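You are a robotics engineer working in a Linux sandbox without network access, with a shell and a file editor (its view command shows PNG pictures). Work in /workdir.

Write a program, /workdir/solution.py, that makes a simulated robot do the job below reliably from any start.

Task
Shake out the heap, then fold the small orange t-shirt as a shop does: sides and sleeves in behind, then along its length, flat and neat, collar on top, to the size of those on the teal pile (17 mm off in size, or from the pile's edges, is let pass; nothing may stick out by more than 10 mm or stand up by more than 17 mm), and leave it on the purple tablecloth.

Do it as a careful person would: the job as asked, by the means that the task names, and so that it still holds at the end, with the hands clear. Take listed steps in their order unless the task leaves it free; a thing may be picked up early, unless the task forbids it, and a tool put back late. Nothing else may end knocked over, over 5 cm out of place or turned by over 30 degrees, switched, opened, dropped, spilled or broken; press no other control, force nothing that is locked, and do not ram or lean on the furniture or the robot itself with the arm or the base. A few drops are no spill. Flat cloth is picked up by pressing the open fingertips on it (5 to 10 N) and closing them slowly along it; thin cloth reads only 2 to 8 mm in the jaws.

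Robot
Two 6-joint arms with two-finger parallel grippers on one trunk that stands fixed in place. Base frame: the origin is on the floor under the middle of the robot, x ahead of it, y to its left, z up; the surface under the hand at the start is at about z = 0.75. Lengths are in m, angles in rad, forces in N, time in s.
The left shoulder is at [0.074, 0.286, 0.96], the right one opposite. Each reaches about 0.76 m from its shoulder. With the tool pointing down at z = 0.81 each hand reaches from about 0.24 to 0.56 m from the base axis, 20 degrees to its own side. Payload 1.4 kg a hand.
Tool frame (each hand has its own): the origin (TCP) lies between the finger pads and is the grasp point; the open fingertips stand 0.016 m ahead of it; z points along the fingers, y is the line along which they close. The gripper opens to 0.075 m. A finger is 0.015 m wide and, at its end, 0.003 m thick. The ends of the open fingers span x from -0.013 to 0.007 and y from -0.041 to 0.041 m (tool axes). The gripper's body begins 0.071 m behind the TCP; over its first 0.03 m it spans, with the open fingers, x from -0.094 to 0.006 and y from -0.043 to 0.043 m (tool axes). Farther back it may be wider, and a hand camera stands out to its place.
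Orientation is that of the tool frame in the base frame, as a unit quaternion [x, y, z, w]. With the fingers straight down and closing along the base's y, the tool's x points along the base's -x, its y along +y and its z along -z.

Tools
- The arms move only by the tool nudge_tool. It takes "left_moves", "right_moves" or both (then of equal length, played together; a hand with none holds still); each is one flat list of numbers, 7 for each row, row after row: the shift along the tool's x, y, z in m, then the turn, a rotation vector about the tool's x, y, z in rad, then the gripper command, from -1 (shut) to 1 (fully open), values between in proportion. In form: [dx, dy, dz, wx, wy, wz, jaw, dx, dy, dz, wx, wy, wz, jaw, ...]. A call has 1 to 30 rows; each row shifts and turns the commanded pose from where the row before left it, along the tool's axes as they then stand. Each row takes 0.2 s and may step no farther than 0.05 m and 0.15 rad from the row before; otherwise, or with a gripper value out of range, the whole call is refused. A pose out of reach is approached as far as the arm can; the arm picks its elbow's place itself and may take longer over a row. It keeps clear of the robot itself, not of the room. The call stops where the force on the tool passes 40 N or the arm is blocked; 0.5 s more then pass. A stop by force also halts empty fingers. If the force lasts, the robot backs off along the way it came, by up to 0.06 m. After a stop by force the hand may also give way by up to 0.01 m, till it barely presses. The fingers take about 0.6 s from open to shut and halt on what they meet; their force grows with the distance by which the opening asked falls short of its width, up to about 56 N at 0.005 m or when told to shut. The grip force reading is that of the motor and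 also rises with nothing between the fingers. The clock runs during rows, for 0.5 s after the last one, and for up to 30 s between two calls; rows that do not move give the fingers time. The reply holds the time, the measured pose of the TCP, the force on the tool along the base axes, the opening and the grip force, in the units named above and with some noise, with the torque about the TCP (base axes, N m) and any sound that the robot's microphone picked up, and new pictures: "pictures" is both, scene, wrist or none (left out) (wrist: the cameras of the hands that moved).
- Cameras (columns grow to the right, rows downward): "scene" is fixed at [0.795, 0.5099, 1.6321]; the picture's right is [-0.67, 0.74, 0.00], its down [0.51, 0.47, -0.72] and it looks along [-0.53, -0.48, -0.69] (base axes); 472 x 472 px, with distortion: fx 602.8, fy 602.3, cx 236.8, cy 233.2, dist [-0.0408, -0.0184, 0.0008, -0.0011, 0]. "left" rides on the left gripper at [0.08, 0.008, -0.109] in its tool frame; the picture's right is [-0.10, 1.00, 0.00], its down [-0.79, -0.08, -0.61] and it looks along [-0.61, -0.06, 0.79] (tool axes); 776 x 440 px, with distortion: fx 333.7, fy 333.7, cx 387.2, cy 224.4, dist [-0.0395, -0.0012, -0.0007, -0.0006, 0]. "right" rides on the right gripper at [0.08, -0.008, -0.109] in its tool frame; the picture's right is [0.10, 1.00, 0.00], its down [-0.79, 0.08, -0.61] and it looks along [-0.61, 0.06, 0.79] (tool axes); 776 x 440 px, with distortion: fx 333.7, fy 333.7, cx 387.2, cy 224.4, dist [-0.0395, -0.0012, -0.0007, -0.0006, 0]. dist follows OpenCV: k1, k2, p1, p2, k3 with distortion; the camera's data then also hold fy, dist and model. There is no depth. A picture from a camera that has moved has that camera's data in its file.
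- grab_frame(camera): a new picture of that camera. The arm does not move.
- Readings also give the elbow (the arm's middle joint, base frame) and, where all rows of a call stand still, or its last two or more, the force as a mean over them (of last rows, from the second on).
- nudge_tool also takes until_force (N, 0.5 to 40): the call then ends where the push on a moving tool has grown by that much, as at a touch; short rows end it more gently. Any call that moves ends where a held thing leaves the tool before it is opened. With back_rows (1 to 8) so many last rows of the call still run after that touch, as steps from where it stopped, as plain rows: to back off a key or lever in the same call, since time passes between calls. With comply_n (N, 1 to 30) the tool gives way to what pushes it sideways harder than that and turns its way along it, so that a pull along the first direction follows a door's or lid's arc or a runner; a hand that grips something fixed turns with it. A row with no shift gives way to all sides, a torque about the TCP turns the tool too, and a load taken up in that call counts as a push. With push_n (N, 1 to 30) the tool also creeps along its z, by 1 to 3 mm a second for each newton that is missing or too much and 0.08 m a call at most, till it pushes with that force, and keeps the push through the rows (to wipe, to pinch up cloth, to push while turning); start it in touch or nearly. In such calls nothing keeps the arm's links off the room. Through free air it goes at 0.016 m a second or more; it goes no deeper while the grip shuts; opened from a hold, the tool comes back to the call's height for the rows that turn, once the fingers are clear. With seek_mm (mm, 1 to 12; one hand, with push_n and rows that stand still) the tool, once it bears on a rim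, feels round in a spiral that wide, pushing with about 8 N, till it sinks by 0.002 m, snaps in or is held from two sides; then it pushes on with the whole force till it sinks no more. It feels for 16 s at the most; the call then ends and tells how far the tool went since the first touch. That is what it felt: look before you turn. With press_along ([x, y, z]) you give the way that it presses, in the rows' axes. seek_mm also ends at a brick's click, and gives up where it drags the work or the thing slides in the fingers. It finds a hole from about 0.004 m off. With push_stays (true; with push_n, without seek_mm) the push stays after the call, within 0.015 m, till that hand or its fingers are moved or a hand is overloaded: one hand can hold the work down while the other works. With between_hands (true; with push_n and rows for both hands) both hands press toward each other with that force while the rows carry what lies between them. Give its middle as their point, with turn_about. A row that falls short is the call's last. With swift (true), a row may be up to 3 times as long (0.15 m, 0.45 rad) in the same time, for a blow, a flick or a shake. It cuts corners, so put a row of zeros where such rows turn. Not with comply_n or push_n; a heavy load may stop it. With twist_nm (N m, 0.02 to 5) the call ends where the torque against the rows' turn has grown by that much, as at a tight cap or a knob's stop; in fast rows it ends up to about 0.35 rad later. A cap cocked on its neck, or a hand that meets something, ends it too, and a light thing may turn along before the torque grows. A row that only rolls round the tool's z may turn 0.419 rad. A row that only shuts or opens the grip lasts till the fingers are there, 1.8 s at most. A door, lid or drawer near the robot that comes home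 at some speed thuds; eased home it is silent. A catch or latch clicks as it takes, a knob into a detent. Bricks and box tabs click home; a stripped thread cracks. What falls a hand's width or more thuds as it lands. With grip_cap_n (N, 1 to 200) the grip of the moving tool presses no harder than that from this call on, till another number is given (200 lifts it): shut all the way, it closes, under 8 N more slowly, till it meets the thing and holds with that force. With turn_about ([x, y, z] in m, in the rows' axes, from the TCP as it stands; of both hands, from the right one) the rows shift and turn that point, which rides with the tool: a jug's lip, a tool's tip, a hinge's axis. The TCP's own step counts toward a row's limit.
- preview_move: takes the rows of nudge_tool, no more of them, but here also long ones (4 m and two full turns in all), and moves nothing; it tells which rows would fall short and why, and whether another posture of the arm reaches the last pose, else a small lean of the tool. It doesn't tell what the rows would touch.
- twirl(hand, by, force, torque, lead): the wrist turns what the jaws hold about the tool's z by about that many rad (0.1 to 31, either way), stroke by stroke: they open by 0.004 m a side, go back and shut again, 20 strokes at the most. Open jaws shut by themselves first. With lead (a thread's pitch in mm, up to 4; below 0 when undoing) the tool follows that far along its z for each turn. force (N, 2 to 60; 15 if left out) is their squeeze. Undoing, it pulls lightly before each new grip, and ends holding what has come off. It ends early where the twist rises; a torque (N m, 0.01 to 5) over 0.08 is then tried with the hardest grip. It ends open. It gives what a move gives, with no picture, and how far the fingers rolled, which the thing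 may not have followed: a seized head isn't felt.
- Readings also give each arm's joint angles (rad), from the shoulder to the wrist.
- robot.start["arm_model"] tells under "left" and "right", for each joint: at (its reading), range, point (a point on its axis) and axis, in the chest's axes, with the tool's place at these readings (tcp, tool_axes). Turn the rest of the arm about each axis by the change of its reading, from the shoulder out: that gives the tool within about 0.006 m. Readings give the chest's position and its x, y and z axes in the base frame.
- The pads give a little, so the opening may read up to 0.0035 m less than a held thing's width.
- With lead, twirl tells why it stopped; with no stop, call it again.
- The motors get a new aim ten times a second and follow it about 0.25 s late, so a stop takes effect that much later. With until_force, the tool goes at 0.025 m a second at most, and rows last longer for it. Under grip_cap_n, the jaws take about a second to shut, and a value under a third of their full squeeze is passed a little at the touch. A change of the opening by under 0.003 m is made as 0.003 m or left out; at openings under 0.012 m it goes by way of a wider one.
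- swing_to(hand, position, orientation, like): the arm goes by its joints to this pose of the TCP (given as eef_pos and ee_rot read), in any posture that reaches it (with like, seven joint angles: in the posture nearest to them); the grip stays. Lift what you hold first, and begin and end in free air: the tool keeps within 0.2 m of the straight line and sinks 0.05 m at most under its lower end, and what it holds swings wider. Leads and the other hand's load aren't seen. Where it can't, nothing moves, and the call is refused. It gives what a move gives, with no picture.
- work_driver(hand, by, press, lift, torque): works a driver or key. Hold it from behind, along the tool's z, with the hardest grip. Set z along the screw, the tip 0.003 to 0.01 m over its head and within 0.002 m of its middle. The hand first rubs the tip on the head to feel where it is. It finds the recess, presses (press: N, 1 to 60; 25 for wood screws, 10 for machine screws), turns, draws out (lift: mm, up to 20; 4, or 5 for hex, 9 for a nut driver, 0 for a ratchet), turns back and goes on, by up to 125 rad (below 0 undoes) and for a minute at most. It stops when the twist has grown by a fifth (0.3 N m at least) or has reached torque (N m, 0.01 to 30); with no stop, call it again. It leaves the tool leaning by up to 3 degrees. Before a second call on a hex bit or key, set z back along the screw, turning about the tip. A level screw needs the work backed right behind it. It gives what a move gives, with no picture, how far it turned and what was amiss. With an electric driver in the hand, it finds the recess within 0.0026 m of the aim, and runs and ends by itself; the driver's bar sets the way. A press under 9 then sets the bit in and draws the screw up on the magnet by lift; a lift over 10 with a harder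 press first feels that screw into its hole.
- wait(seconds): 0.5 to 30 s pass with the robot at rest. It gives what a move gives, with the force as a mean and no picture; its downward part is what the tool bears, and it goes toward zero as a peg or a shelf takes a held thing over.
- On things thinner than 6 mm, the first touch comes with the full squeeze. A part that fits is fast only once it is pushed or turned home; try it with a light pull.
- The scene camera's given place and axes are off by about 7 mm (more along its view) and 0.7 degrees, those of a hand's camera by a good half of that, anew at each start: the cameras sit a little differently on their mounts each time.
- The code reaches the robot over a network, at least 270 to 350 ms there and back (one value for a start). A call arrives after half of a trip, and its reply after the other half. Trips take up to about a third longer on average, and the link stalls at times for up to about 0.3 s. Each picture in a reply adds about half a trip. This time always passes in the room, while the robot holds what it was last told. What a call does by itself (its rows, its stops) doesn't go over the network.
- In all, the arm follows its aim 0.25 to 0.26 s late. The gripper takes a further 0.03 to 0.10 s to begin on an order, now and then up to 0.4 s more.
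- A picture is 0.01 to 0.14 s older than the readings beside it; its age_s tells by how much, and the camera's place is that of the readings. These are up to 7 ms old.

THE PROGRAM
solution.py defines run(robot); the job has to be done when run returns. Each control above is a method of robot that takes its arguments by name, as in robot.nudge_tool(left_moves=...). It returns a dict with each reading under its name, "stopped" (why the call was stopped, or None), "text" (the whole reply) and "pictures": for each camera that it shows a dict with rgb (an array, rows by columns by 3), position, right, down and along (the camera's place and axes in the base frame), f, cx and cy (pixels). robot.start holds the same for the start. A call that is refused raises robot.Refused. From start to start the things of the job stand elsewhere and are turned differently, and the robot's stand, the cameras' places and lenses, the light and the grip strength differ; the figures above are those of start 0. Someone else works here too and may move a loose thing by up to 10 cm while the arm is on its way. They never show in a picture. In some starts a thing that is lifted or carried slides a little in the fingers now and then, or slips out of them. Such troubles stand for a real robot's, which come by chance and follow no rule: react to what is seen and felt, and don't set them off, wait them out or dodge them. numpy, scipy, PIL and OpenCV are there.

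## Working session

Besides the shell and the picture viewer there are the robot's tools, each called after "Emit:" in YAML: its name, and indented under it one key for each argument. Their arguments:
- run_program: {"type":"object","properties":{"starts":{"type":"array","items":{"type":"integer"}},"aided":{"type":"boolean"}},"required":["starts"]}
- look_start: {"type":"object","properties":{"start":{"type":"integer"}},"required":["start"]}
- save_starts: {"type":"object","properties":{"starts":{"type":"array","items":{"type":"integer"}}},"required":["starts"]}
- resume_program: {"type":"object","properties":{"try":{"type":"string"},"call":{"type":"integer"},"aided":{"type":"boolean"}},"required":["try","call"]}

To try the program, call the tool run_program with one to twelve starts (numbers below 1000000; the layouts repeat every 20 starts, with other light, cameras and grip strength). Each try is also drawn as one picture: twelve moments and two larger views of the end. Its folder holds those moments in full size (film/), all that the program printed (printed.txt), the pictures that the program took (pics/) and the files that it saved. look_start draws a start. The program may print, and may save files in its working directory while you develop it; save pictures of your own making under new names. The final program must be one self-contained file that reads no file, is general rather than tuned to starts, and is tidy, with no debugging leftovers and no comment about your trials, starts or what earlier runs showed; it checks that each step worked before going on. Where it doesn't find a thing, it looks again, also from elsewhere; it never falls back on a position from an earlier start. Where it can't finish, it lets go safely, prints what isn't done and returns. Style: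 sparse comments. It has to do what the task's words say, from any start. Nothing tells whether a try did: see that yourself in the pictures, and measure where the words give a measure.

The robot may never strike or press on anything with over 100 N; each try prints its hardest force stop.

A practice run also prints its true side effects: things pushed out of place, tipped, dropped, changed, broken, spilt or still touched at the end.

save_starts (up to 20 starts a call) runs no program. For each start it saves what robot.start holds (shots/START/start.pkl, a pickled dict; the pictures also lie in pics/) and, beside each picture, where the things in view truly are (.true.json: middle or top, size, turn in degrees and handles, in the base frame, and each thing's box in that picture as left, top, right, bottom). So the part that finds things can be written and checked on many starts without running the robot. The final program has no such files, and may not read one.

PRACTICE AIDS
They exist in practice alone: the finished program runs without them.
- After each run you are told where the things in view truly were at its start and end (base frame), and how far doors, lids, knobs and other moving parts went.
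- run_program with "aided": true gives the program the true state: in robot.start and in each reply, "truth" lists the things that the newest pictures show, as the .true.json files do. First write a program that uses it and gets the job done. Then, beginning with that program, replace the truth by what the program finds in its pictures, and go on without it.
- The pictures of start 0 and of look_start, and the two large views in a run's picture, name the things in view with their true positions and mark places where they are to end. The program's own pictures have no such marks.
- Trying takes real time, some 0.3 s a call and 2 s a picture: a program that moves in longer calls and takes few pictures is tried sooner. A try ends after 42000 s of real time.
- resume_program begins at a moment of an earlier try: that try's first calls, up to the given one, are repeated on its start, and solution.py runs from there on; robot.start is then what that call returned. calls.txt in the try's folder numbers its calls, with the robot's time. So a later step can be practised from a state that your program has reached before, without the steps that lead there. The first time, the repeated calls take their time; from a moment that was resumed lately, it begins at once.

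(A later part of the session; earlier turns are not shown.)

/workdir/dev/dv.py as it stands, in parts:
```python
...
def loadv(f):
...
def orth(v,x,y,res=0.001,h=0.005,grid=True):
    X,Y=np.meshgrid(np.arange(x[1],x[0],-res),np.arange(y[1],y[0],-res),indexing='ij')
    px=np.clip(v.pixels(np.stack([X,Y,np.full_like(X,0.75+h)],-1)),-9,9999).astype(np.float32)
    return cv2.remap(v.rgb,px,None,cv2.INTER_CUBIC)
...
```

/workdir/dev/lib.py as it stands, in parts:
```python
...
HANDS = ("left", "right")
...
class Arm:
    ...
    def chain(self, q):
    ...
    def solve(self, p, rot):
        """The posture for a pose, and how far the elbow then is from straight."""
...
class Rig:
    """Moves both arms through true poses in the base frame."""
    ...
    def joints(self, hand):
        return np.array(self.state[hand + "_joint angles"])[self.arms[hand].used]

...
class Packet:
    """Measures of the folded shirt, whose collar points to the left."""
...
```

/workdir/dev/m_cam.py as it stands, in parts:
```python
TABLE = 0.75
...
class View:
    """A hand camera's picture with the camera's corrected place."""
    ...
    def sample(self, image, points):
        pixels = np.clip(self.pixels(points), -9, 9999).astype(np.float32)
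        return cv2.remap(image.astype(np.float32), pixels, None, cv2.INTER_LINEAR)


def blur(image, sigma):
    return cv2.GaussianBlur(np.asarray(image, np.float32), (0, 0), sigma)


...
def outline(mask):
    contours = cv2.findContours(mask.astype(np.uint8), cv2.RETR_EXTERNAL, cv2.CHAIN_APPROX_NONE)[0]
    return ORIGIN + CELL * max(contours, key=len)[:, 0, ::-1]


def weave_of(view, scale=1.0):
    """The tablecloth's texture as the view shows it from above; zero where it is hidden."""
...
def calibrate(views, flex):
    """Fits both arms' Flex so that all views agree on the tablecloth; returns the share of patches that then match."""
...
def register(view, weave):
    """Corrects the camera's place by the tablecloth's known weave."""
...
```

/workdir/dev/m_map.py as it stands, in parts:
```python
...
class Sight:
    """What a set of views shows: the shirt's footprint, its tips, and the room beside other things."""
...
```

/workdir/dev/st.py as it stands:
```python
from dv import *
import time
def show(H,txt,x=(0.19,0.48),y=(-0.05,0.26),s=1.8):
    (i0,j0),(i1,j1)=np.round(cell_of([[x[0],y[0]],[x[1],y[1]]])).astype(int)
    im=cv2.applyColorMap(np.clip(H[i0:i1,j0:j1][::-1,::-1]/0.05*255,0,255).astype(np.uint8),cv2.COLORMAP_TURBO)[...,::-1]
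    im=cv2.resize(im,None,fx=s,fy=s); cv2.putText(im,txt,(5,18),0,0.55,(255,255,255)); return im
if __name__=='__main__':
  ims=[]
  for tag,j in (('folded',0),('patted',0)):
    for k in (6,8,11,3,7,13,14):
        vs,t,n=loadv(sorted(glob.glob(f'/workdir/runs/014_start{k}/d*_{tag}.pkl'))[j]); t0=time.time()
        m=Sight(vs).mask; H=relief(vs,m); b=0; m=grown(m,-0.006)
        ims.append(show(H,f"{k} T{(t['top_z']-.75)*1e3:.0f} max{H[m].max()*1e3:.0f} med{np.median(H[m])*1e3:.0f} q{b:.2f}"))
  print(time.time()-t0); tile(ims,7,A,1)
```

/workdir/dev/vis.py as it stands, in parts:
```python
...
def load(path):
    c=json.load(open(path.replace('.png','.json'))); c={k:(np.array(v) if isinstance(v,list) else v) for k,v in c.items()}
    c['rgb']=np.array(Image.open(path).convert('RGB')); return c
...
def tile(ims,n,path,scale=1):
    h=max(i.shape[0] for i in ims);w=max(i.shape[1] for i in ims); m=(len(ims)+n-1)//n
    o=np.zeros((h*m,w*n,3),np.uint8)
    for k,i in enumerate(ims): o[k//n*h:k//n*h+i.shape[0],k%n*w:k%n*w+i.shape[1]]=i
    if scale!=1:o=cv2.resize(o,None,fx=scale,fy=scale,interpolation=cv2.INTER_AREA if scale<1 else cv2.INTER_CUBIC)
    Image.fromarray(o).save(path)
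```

```bash
cd /workdir/dev; cat devtools.py; cat v7.py; cat dv.py; cat e15.py; cat build.sh; nproc; free -g | head -2; df -h /workdir | tail -1
```

```text
import os, pickle, time, traceback, json
np.set_printoptions(precision=3, suppress=True, linewidth=200)
_LOG = open('log.txt', 'a', buffering=1)
def log(*a): print(*a, file=_LOG)
class Spy:
    def __init__(s, robot):
        s.r = robot; s.start = dict(robot.start); s.Refused = robot.Refused; s.n = 0; s.t0 = time.time(); s.rec = []; s.shirt = None; s.tag = ''
        if 'arm_model' not in s.start:
            s.start['arm_model'] = pickle.load(open('/workdir/shots/0/start.pkl', 'rb'))['arm_model']
        s.see(s.start)
    def see(s, r):
        for t in r.get('truth') or []:
            if 'orange' in t['name']: s.shirt = t; return t
    def __getattr__(s, name):
        def f(**k):
            r = getattr(s.r, name)(**k); s.n += 1; t = s.see(r)
            o = f"#{s.n} [{time.time()-s.t0:5.0f}|{r.get('time',0):6.1f}] {name[:5]} {s.tag} " + ' '.join(f"{a}={len(b)//7 if a.endswith('moves') else b}" for a, b in k.items())
            for h in HANDS:
                if h + '_moves' in k and h + '_eef_pos' in r: o += f" | {h[0]} {np.array(r[h+'_eef_pos'])} F={r[h+'_wrist_force']} w={r[h+'_width']*1000:.1f} g={r[h+'_grip_force']}"
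            extra = [l for l in r['text'].split('\n') if not l.startswith(('left_', 'right_', 'chest', 'time', 'left joints', 'right joints'))]
            log(o, *extra)
            if t and name == 'grab_frame': log('      truth', t['own_corners'], t.get('neck'), t['lies_open'], t['top_z'])
            s.rec.append((s.n, name, k, s.tag, {a: ({c: {x: y for x, y in p.items() if x != 'rgb'} for c, p in b.items()} if a == 'pictures' else b) for a, b in r.items()}))
            return r
        return f
    def save(s): pickle.dump(s.rec, open('rec.pkl', 'wb'))
def layout(robot):
    p = (robot.start['pictures'].get('scene') or robot.grab_frame(camera='scene')['pictures']['scene'])['position']
    return int(np.argmin([np.linalg.norm(p - json.load(open(f'/workdir/shots/{i}/pics/000_scene.json'))['position']) for i in range(20)]))
cv2.setNumThreads(1)
note = log
SPY = []; _DN = [0]
def draw(tag, views, a=(), b=(), polys=()):
    _DN[0] += 1; name = f'd{_DN[0]:02d}_{tag}'; t = SPY[0].shirt if SPY else None
    if 'hover' not in tag: pickle.dump(([dict(v.__dict__, flex=None, grey=None, free=np.packbits(v.free), rgb=cv2.imencode('.png', v.rgb)[1]) for v in views], t, SPY[0].n), open(name + '.pkl', 'wb'))
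    im = top_down(views[0], views[0].rgb, 0.006).astype(np.uint8)
    px = lambda p: tuple(int(round(x)) for x in cell_of(np.array(p))[::-1])
    for cs, col in ((a, (255, 255, 255)), (b, (0, 255, 0))):
        for c in cs: cv2.line(im, px(c.tip), px(c.tip + 0.025 * c.outward), col)
    for P in polys: cv2.polylines(im, [np.array([px(p) for p in P])], True, (0, 255, 255))
    im = np.ascontiguousarray(im[::-1, ::-1])
    if t:
        for k, p in zip('ABSTn', t['own_corners'] + [t['neck']]):
            u, v = px(p); cv2.putText(im, k, (im.shape[1] - u - 4, im.shape[0] - v + 4), 0, 0.4, (0, 0, 0))
    cv2.putText(im, f'{os.path.basename(os.getcwd())} {name} #{SPY[0].n}', (60, 70), 0, 0.5, (255, 255, 255))
    cv2.imwrite(name + '.png', im[..., ::-1]); log('   ->', name)
def dev_run(robot, body):
    k = layout(robot) if robot.start['time'] == 0 else -1
    robot = Spy(robot); SPY.append(robot); log(os.getcwd(), k)
    try: body(robot, k)
    except Exception: log(traceback.format_exc())
    finally: robot.save(); log('END cpu', round(time.process_time()))
def save_cal(w): pickle.dump({h: w.rig.flex[h].values for h in HANDS}, open('cal.pkl', 'wb'))
def load_cal(w, run):
    for h, v in pickle.load(open(f'/workdir/runs/{run}/cal.pkl', 'rb')).items():
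        w.rig.flex[h].values = v; w.rig.arms[h].limits = w.rig.arms[h].limits + v[:6, None]
    weaves = [weave_of(v) for v in load_views(f'/workdir/runs/{run}/d01_look.pkl')]
    w.rig.weave = np.float32(sum(weaves) / np.maximum(np.count_nonzero(weaves, axis=0), 1))
    w.rig.take_readings(HANDS); save_cal(w)
def load_views(f):
    vs = []
    for d in pickle.load(open(f, 'rb'))[0]:
        v = View.__new__(View); v.__dict__.update(d); v.rgb = cv2.imdecode(d['rgb'], 1); v.free = np.unpackbits(d['free']).reshape(v.rgb.shape[:2]); v.grey = blur(np.log(v.rgb.mean(axis=2) + 8), 0.7); vs.append(v)
    return vs
def snap(tag, rig, hands=HANDS):
    _DN[0] += 1
    for h in hands: cv2.imwrite(f's{_DN[0]:02d}_{tag}_{h}.png', np.asarray(rig.robot.grab_frame(camera=h)['pictures'][h]['rgb'], np.uint8)[..., ::-1])
from st import *
import sys
def panel(f,X=(0.2,0.47),Y=(-0.065,0.26),r=0.0011,txt=''):
    vs,t,n=loadv(f); S=Sight(vs); H=relief(vs,S.mask)
    xx,yy=np.meshgrid(np.arange(X[1],X[0],-r),np.arange(Y[1],Y[0],-r),indexing='ij'); xy=np.dstack([xx,yy]); h=lookup(blur(H,1),xy); P=np.dstack([xy,TABLE+h]); tot=w=0
    for v in vs[2:]:
        d_=v.position-P; k=v.sample(cv2.erode(np.pad(v.free[1:-1,1:-1],1),np.ones((9,9))),P)*(d_[...,2]/np.linalg.norm(d_,axis=2))**60; c=v.sample(v.rgb,P); m=(k>0)&(h>0.003)
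        if m.any(): tot=tot+k[...,None]*c*np.array([215,125,60])/np.median(c[m],axis=0); w=w+k[...,None]
    im=np.clip(tot/(w+1e-30),0,255).astype(np.uint8); cv2.putText(im,txt+(' %.3f'%t['top_z'] if t else ''),(5,15),0,0.5,(255,255,255))
    hm=cv2.applyColorMap(np.clip(h/0.05*255,0,255).astype(np.uint8),cv2.COLORMAP_TURBO)[...,::-1]
    return im,hm
if __name__=='__main__':
    ims=[]
    for g in sys.argv[3:]:
        for f in sorted(glob.glob('/workdir/runs/'+g+'.pkl')):
            im,hm=panel(f,txt=f.split('start')[1][:-4].replace('_packet',''),r=0.0013); ims.append(np.concatenate([im,hm],0) if sys.argv[2]=='h' else im)
    tile(ims,int(sys.argv[1]),A,1)
import pickle,glob,cv2,numpy as np
import lib
from lib import *
from vis import tile
lib.note=print; lib.draw=lambda *a,**k:None
np.set_printoptions(precision=3,suppress=True,linewidth=180)
def loadv(f):
    f=sorted(glob.glob('/workdir/runs/'+f+'*.pkl'))[0] if not f.startswith('/') else f
    ds,t,n=pickle.load(open(f,'rb')); vs=[]
    for d in ds:
        v=View.__new__(View); v.__dict__.update(d); v.rgb=cv2.imdecode(d['rgb'],1); v.free=np.unpackbits(d['free']).reshape(v.rgb.shape[:2]); v.grey=blur(np.log(v.rgb.mean(axis=2)+8),0.7); vs.append(v)
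    import os
    run,k=f.split('/')[3].split('_start'); c=f'/workdir/dev/cal/{run}_{k}'; P=None
    if 'd01_' in f and os.path.exists(c+'.pkl'): P=pickle.load(open(c+'.pkl','rb'))[2]
    elif os.path.exists(c+'_later.pkl'): P=pickle.load(open(c+'_later.pkl','rb'))[f]
    for v,p in zip(vs,P or []): v.position,v.axes=p[3:]
    return vs,t,n
def orth(v,x,y,res=0.001,h=0.005,grid=True):
    X,Y=np.meshgrid(np.arange(x[1],x[0],-res),np.arange(y[1],y[0],-res),indexing='ij')
    px=np.clip(v.pixels(np.stack([X,Y,np.full_like(X,0.75+h)],-1)),-9,9999).astype(np.float32)
    return cv2.remap(v.rgb,px,None,cv2.INTER_CUBIC)
A='/workdir/pics/a.png'
LAST_OPENING = 1000
K=[0]
def options(attempt=0):
    i=[2,3,4,6,14,16,17,18,19,5,7,9,K[0]].index(K[0])+attempt
    OPT.update(spare=[0.016,0.021][i%2], beyond=0.043)
def body(robot,k):
    K[0]=k; w=Folder(robot); v=w.calibrate(); save_cal(w); pile=w.search(pile_size,v); note('pile',*pile)
    for attempt in range(2):
        options(attempt); note('OPT',OPT)
        try: w.fold(pile,v).faults(pile,0); draw('final',w.sight.views)
        except Setback as e: note('SETBACK outer',e)
        v=None
        if w.rig.clock()>680: break
    note('clear',w.withdraw())
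def run(robot): dev_run(robot,body)
#!/bin/bash
cd /workdir/dev; cat m_kin.py m_cam.py m_rig.py m_map.py $(ls m_shape.py 2>/dev/null) m_hands.py m_open.py $(ls m_fold.py 2>/dev/null) m_main.py > lib.py
cat lib.py devtools.py $1 > ../solution.py; python3 -m py_compile ../solution.py; date
2
               total        used        free      shared  buff/cache   available
Mem:               3           0           3           0           0           3
/dev/vda        252G   12G   71G  14% /
```

Emit:
save_starts:
  starts: [200,201,202,203,204,205,206,207,208,209,210,211]

```text
shots/200: start.pkl, pics/000_scene.true.json, pics/000_right.true.json, pics/000_left.true.json
shots/201: start.pkl, pics/000_scene.true.json, pics/000_right.true.json, pics/000_left.true.json
shots/202: start.pkl, pics/000_scene.true.json, pics/000_right.true.json, pics/000_left.true.json
shots/203: start.pkl, pics/000_scene.true.json, pics/000_right.true.json, pics/000_left.true.json
shots/204: start.pkl, pics/000_scene.true.json, pics/000_right.true.json, pics/000_left.true.json
shots/205: start.pkl, pics/000_scene.true.json, pics/000_right.true.json, pics/000_left.true.json
shots/206: start.pkl, pics/000_scene.true.json, pics/000_right.true.json, pics/000_left.true.json
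shots/207: start.pkl, pics/000_scene.true.json, pics/000_right.true.json, pics/000_left.true.json
shots/208: start.pkl, pics/000_scene.true.json, pics/000_right.true.json, pics/000_left.true.json
shots/209: start.pkl, pics/000_scene.true.json, pics/000_right.true.json, pics/000_left.true.json
shots/210: start.pkl, pics/000_scene.true.json, pics/000_right.true.json, pics/000_left.true.json
shots/211: start.pkl, pics/000_scene.true.json, pics/000_right.true.json, pics/000_left.true.json
```

```bash
cd /workdir/dev; cat > rb.py <<'PY'
"""Rebuilds the last six views of a log-free try and stores them as d99_final.pkl."""
from st import *
import vis,sys,os
def rebuild(d):
    k=d.split('start')[-1]; S=pickle.load(open(f'/workdir/shots/{k}/start.pkl','rb'))
    class R: start=S
    rig=Rig(R); mount={}
    ax=lambda c:Rotation.from_matrix(np.array([c['right'],c['down'],c['along']]).T).as_matrix()
    for h in HANDS:
        p,rot=rig.arms[h].chain(rig.joints(h))[:2]; c=S['pictures'][h]; mount[h]=rot.T@(c['position']-p),rot.T@ax(c)
    F=sorted((f for f in glob.glob(d+'/pics/*.png') if '/000_' not in f),key=lambda p:int(p.split('/')[-1].split('_')[0]))
    def view(f):
        h=f.split('_')[-1][:-4]; c=vis.load(f); rot=ax(c)@mount[h][1].T
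        return View(c,h,rig.arms[h].solve(c['position']-rot@mount[h][0],rot)[0],0,rig.flex[h])
    vs=[view(f) for f in F[:14]]; s=calibrate(vs,rig.flex); W=[weave_of(v) for v in vs]
    weave=np.float32(sum(W)/np.maximum(np.count_nonzero(W,axis=0),1))
    def get(f):
        v=view(f); register(v,weave); return v
    return F,get,s
if __name__=='__main__':
    cv2.setNumThreads(1)
    for d in sorted(glob.glob(f'/workdir/runs/{sys.argv[1]}')):
        F,get,s=rebuild(d); vs=[get(f) for f in F[-2:]+F[-6:-2]]
        pickle.dump(([dict(v.__dict__,flex=None,grey=None,free=np.packbits(v.free),rgb=cv2.imencode('.png',v.rgb)[1]) for v in vs],None,0),open(d+'/d99_final.pkl','wb'))
        lib.note=lambda *a:None; P=Packet(Sight(vs)); print(d[-3:],round(s,2),P,'off',round(P.off_cloth,4),'minx',outline(Sight(vs).mask)[:,0].min().round(3),'fill',round(P.fill,3),flush=True)
PY
export OMP_NUM_THREADS=1 OPENBLAS_NUM_THREADS=1; python3 rb.py '027_start20[0-5]' > /tmp/a.txt 2>&1 & python3 rb.py '027_start20[6-9]'; python3 rb.py '027_start21*'; wait; cat /tmp/a.txt; sed -i 's/r=0.0013)/r=float(__import__("os").environ.get("R",0.0013)))/' v7.py; R=0.001 python3 v7.py 6 h '027_start*/d99_final'
```

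```text
  cal 2802 [0.8 1.3 4.9]
  cal 3068 [0.5 0.9 2.4]
  cal 3041 [0.4 0.7 1.8]
  cal 3041 [0.4 0.7 1.8]
206 0.93 185 x 223 mm, sticking out by 3 mm and standing up by 9 mm off 0.0 minx 0.232 fill 0.911
207 0.95 201 x 228 mm, sticking out by 3 mm and standing up by 9 mm off 0.0 minx 0.228 fill 0.905
208 0.89 187 x 233 mm, sticking out by 3 mm and standing up by 9 mm off 0.0 minx 0.224 fill 0.889
209 0.94 197 x 236 mm, sticking out by 3 mm and standing up by 7 mm off 0.0 minx 0.23 fill 0.922
  cal 2470 [ 1.3  2.4 76.8]
  cal 2710 [0.6 1.1 3. ]
  cal 2654 [0.5 0.8 2.1]
  cal 2664 [0.5 0.8 2.1]
210 0.88 195 x 234 mm, sticking out by 4 mm and standing up by 9 mm off 0.0 minx 0.214 fill 0.905
211 0.9 194 x 236 mm, sticking out by 5 mm and standing up by 9 mm off 0.0 minx 0.226 fill 0.899
  cal 2824 [ 0.8  1.5 57.9]
  cal 3116 [0.5 0.9 2.4]
  cal 3125 [0.4 0.7 1.7]
  cal 3130 [0.4 0.7 1.7]
200 0.93 188 x 234 mm, sticking out by 5 mm and standing up by 7 mm off 0.0 minx 0.23 fill 0.905
201 0.91 194 x 235 mm, sticking out by 5 mm and standing up by 10 mm off 0.0 minx 0.224 fill 0.906
202 0.93 193 x 229 mm, sticking out by 3 mm and standing up by 7 mm off 0.0 minx 0.222 fill 0.912
203 0.87 206 x 231 mm, sticking out by 8 mm and standing up by 6 mm off 0.0 minx 0.214 fill 0.887
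204 0.94 191 x 229 mm, sticking out by 4 mm and standing up by 9 mm off 0.0 minx 0.222 fill 0.909
205 0.9 191 x 231 mm, sticking out by 7 mm and standing up by 7 mm off 0.0 minx 0.234 fill 0.892
```

View /workdir/pics/a.png

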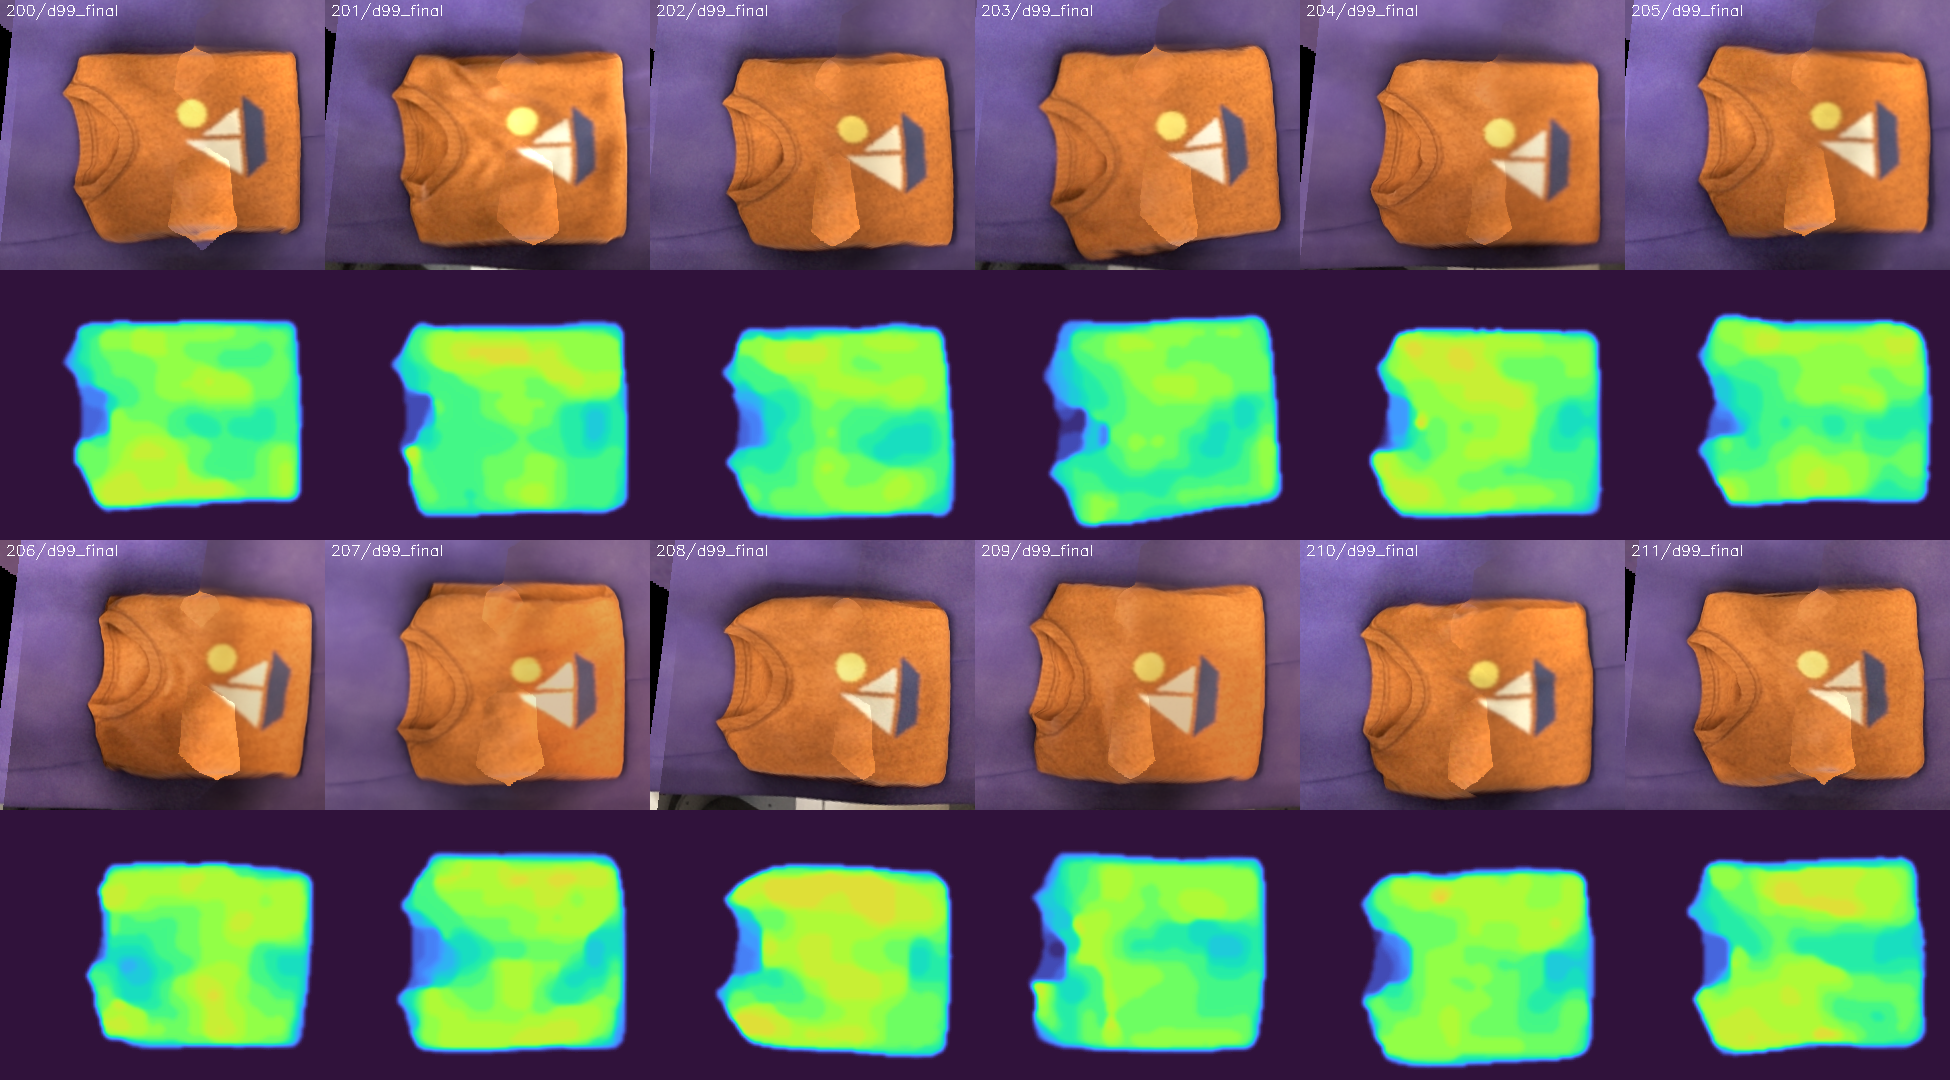

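```bash
cd /workdir/dev; cat > v10.py <<'PY'
from st import *
import sys
ims=[]
for g in sys.argv[1:]:
    vs,_,_=loadv('/workdir/runs/'+g+'.pkl')
    for i in (1,4,5):
        im=orth(vs[i],(0.365,0.455),(-0.07,0.22),0.00045,0.016).copy(); cv2.putText(im,g[9:12]+' v%d'%i,(5,18),0,0.6,(255,255,255))
        cv2.line(im,(12,30),(12,30+22),(255,255,255),2); cv2.putText(im,'10mm',(18,46),0,0.4,(255,255,255)); ims.append(im)
    print([v.position.round(2) for v in vs])
tile(ims,3,A,1)
PY
python3 v10.py 027_start207/d99_final 027_start201/d99_final 027_start210/d99_final 027_start202/d99_final 027_start206/d99_final 027_start205/d99_final 027_start200/d99_final
```

```text
[array([0.36, 0.26, 1.41]), array([ 0.32, -0.4 ,  1.24]), array([0.3 , 0.31, 1.13]), array([ 0.29, -0.17,  1.13]), array([0.42, 0.31, 1.13]), array([ 0.41, -0.18,  1.12])]
[array([0.36, 0.26, 1.41]), array([ 0.32, -0.4 ,  1.24]), array([0.29, 0.3 , 1.13]), array([ 0.29, -0.18,  1.13]), array([0.41, 0.3 , 1.13]), array([ 0.41, -0.19,  1.12])]
[array([0.36, 0.26, 1.41]), array([ 0.32, -0.4 ,  1.23]), array([0.29, 0.32, 1.13]), array([ 0.28, -0.16,  1.12]), array([0.41, 0.32, 1.13]), array([ 0.4 , -0.17,  1.12])]
[array([0.36, 0.26, 1.4 ]), array([ 0.32, -0.4 ,  1.23]), array([0.29, 0.3 , 1.12]), array([ 0.28, -0.17,  1.12]), array([0.41, 0.3 , 1.12]), array([ 0.4 , -0.17,  1.11])]
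[array([0.36, 0.26, 1.4 ]), array([ 0.32, -0.4 ,  1.24]), array([0.3 , 0.29, 1.12]), array([ 0.29, -0.18,  1.13]), array([0.42, 0.3 , 1.12]), array([ 0.4 , -0.19,  1.12])]
[array([0.36, 0.26, 1.41]), array([ 0.32, -0.4 ,  1.24]), array([0.3 , 0.31, 1.12]), array([ 0.29, -0.17,  1.13]), array([0.42, 0.31, 1.12]), array([ 0.41, -0.18,  1.12])]
[array([0.36, 0.25, 1.41]), array([ 0.32, -0.4 ,  1.24]), array([0.29, 0.29, 1.13]), array([ 0.29, -0.18,  1.13]), array([0.42, 0.29, 1.13]), array([ 0.41, -0.19,  1.12])]
```

View /workdir/pics/a.png

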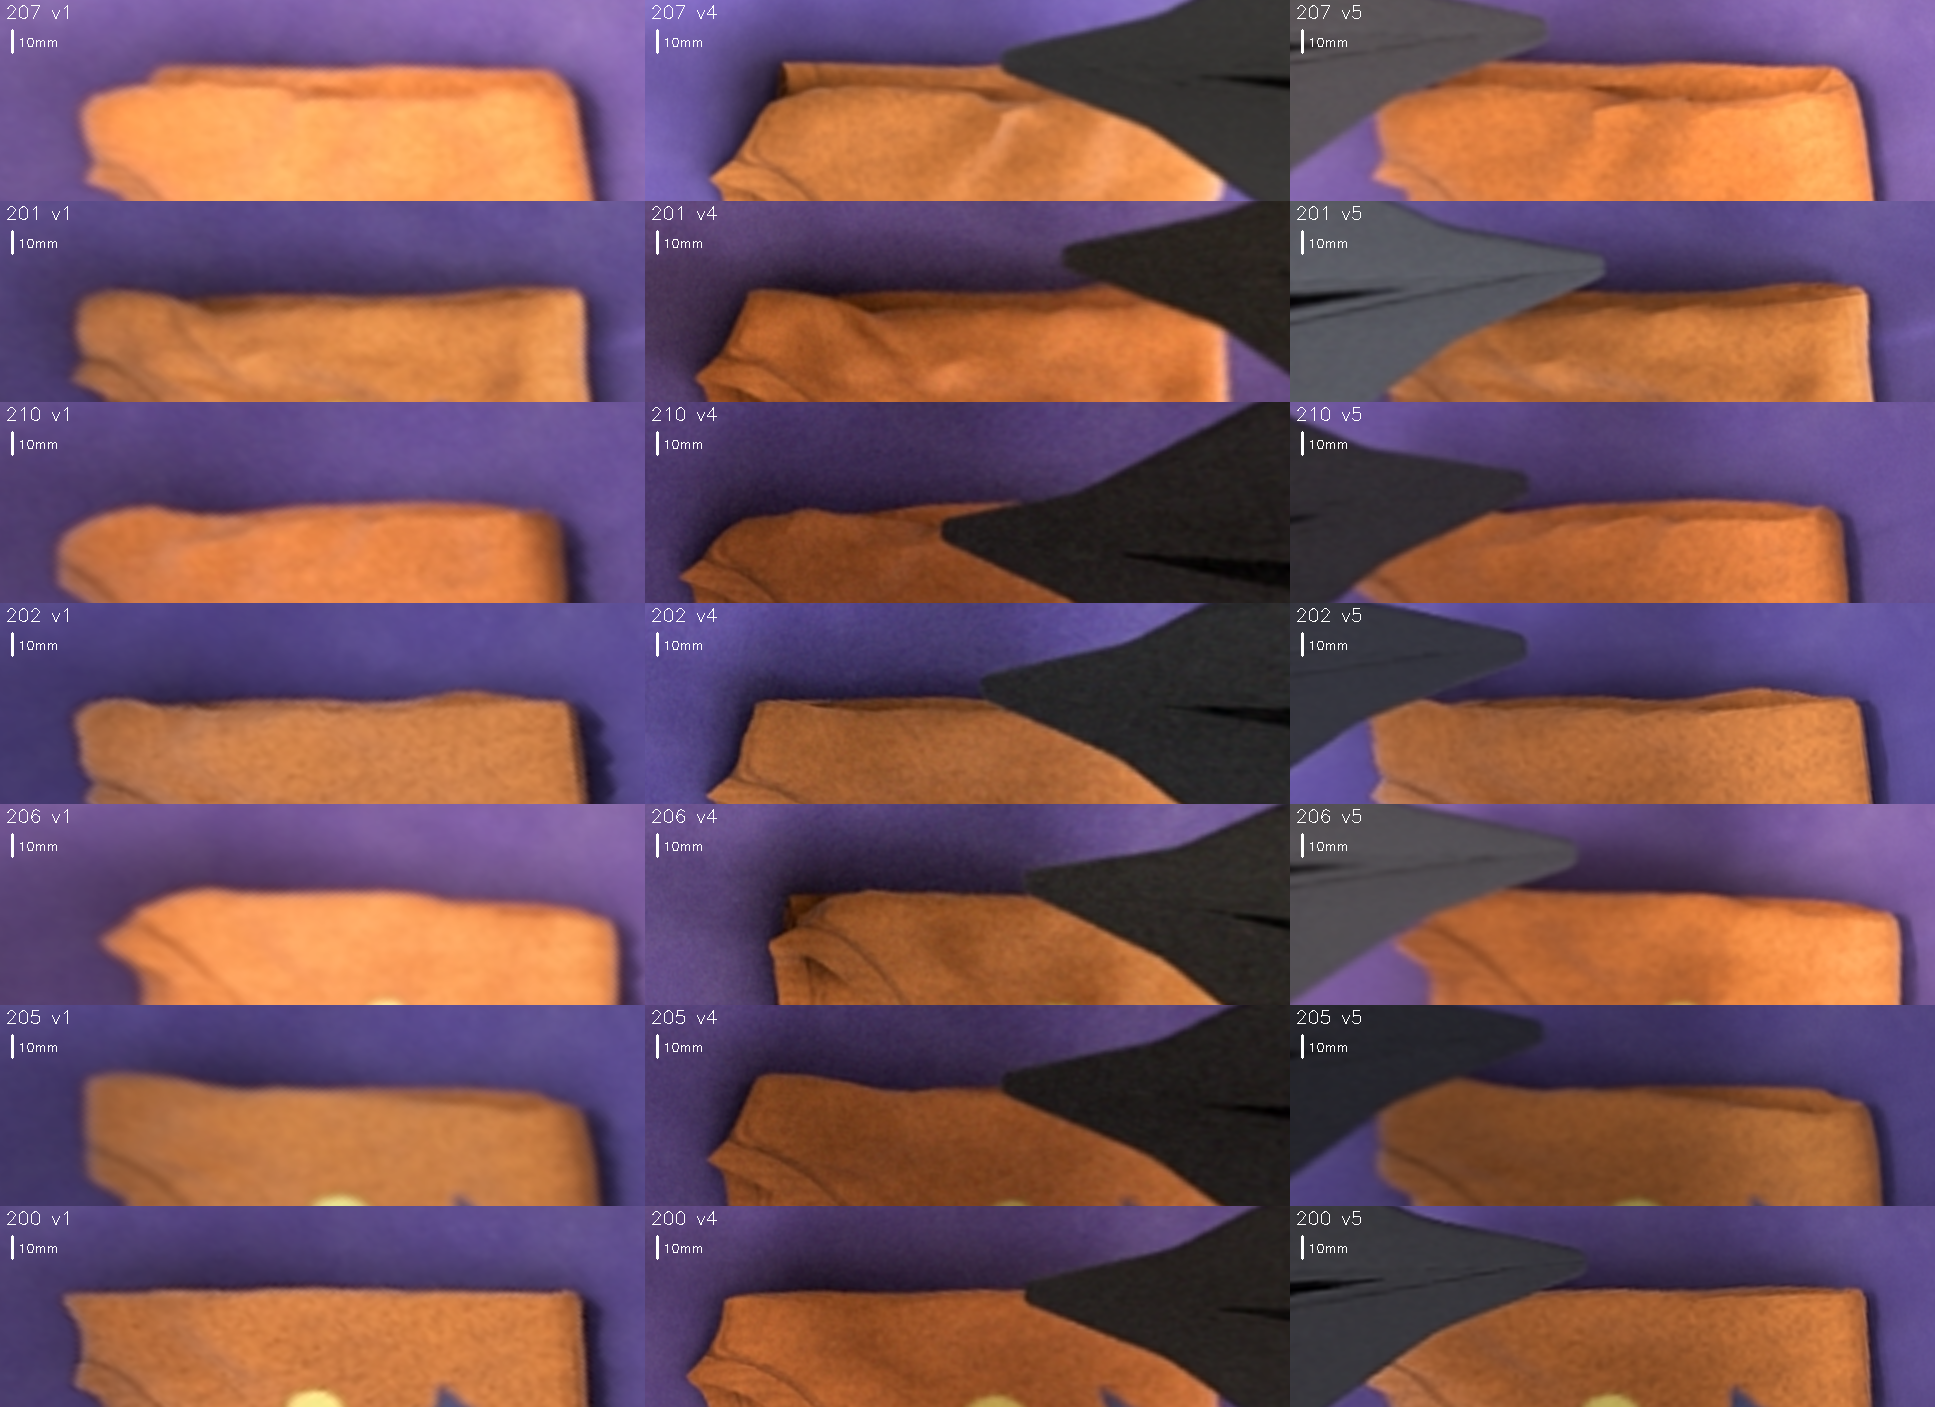

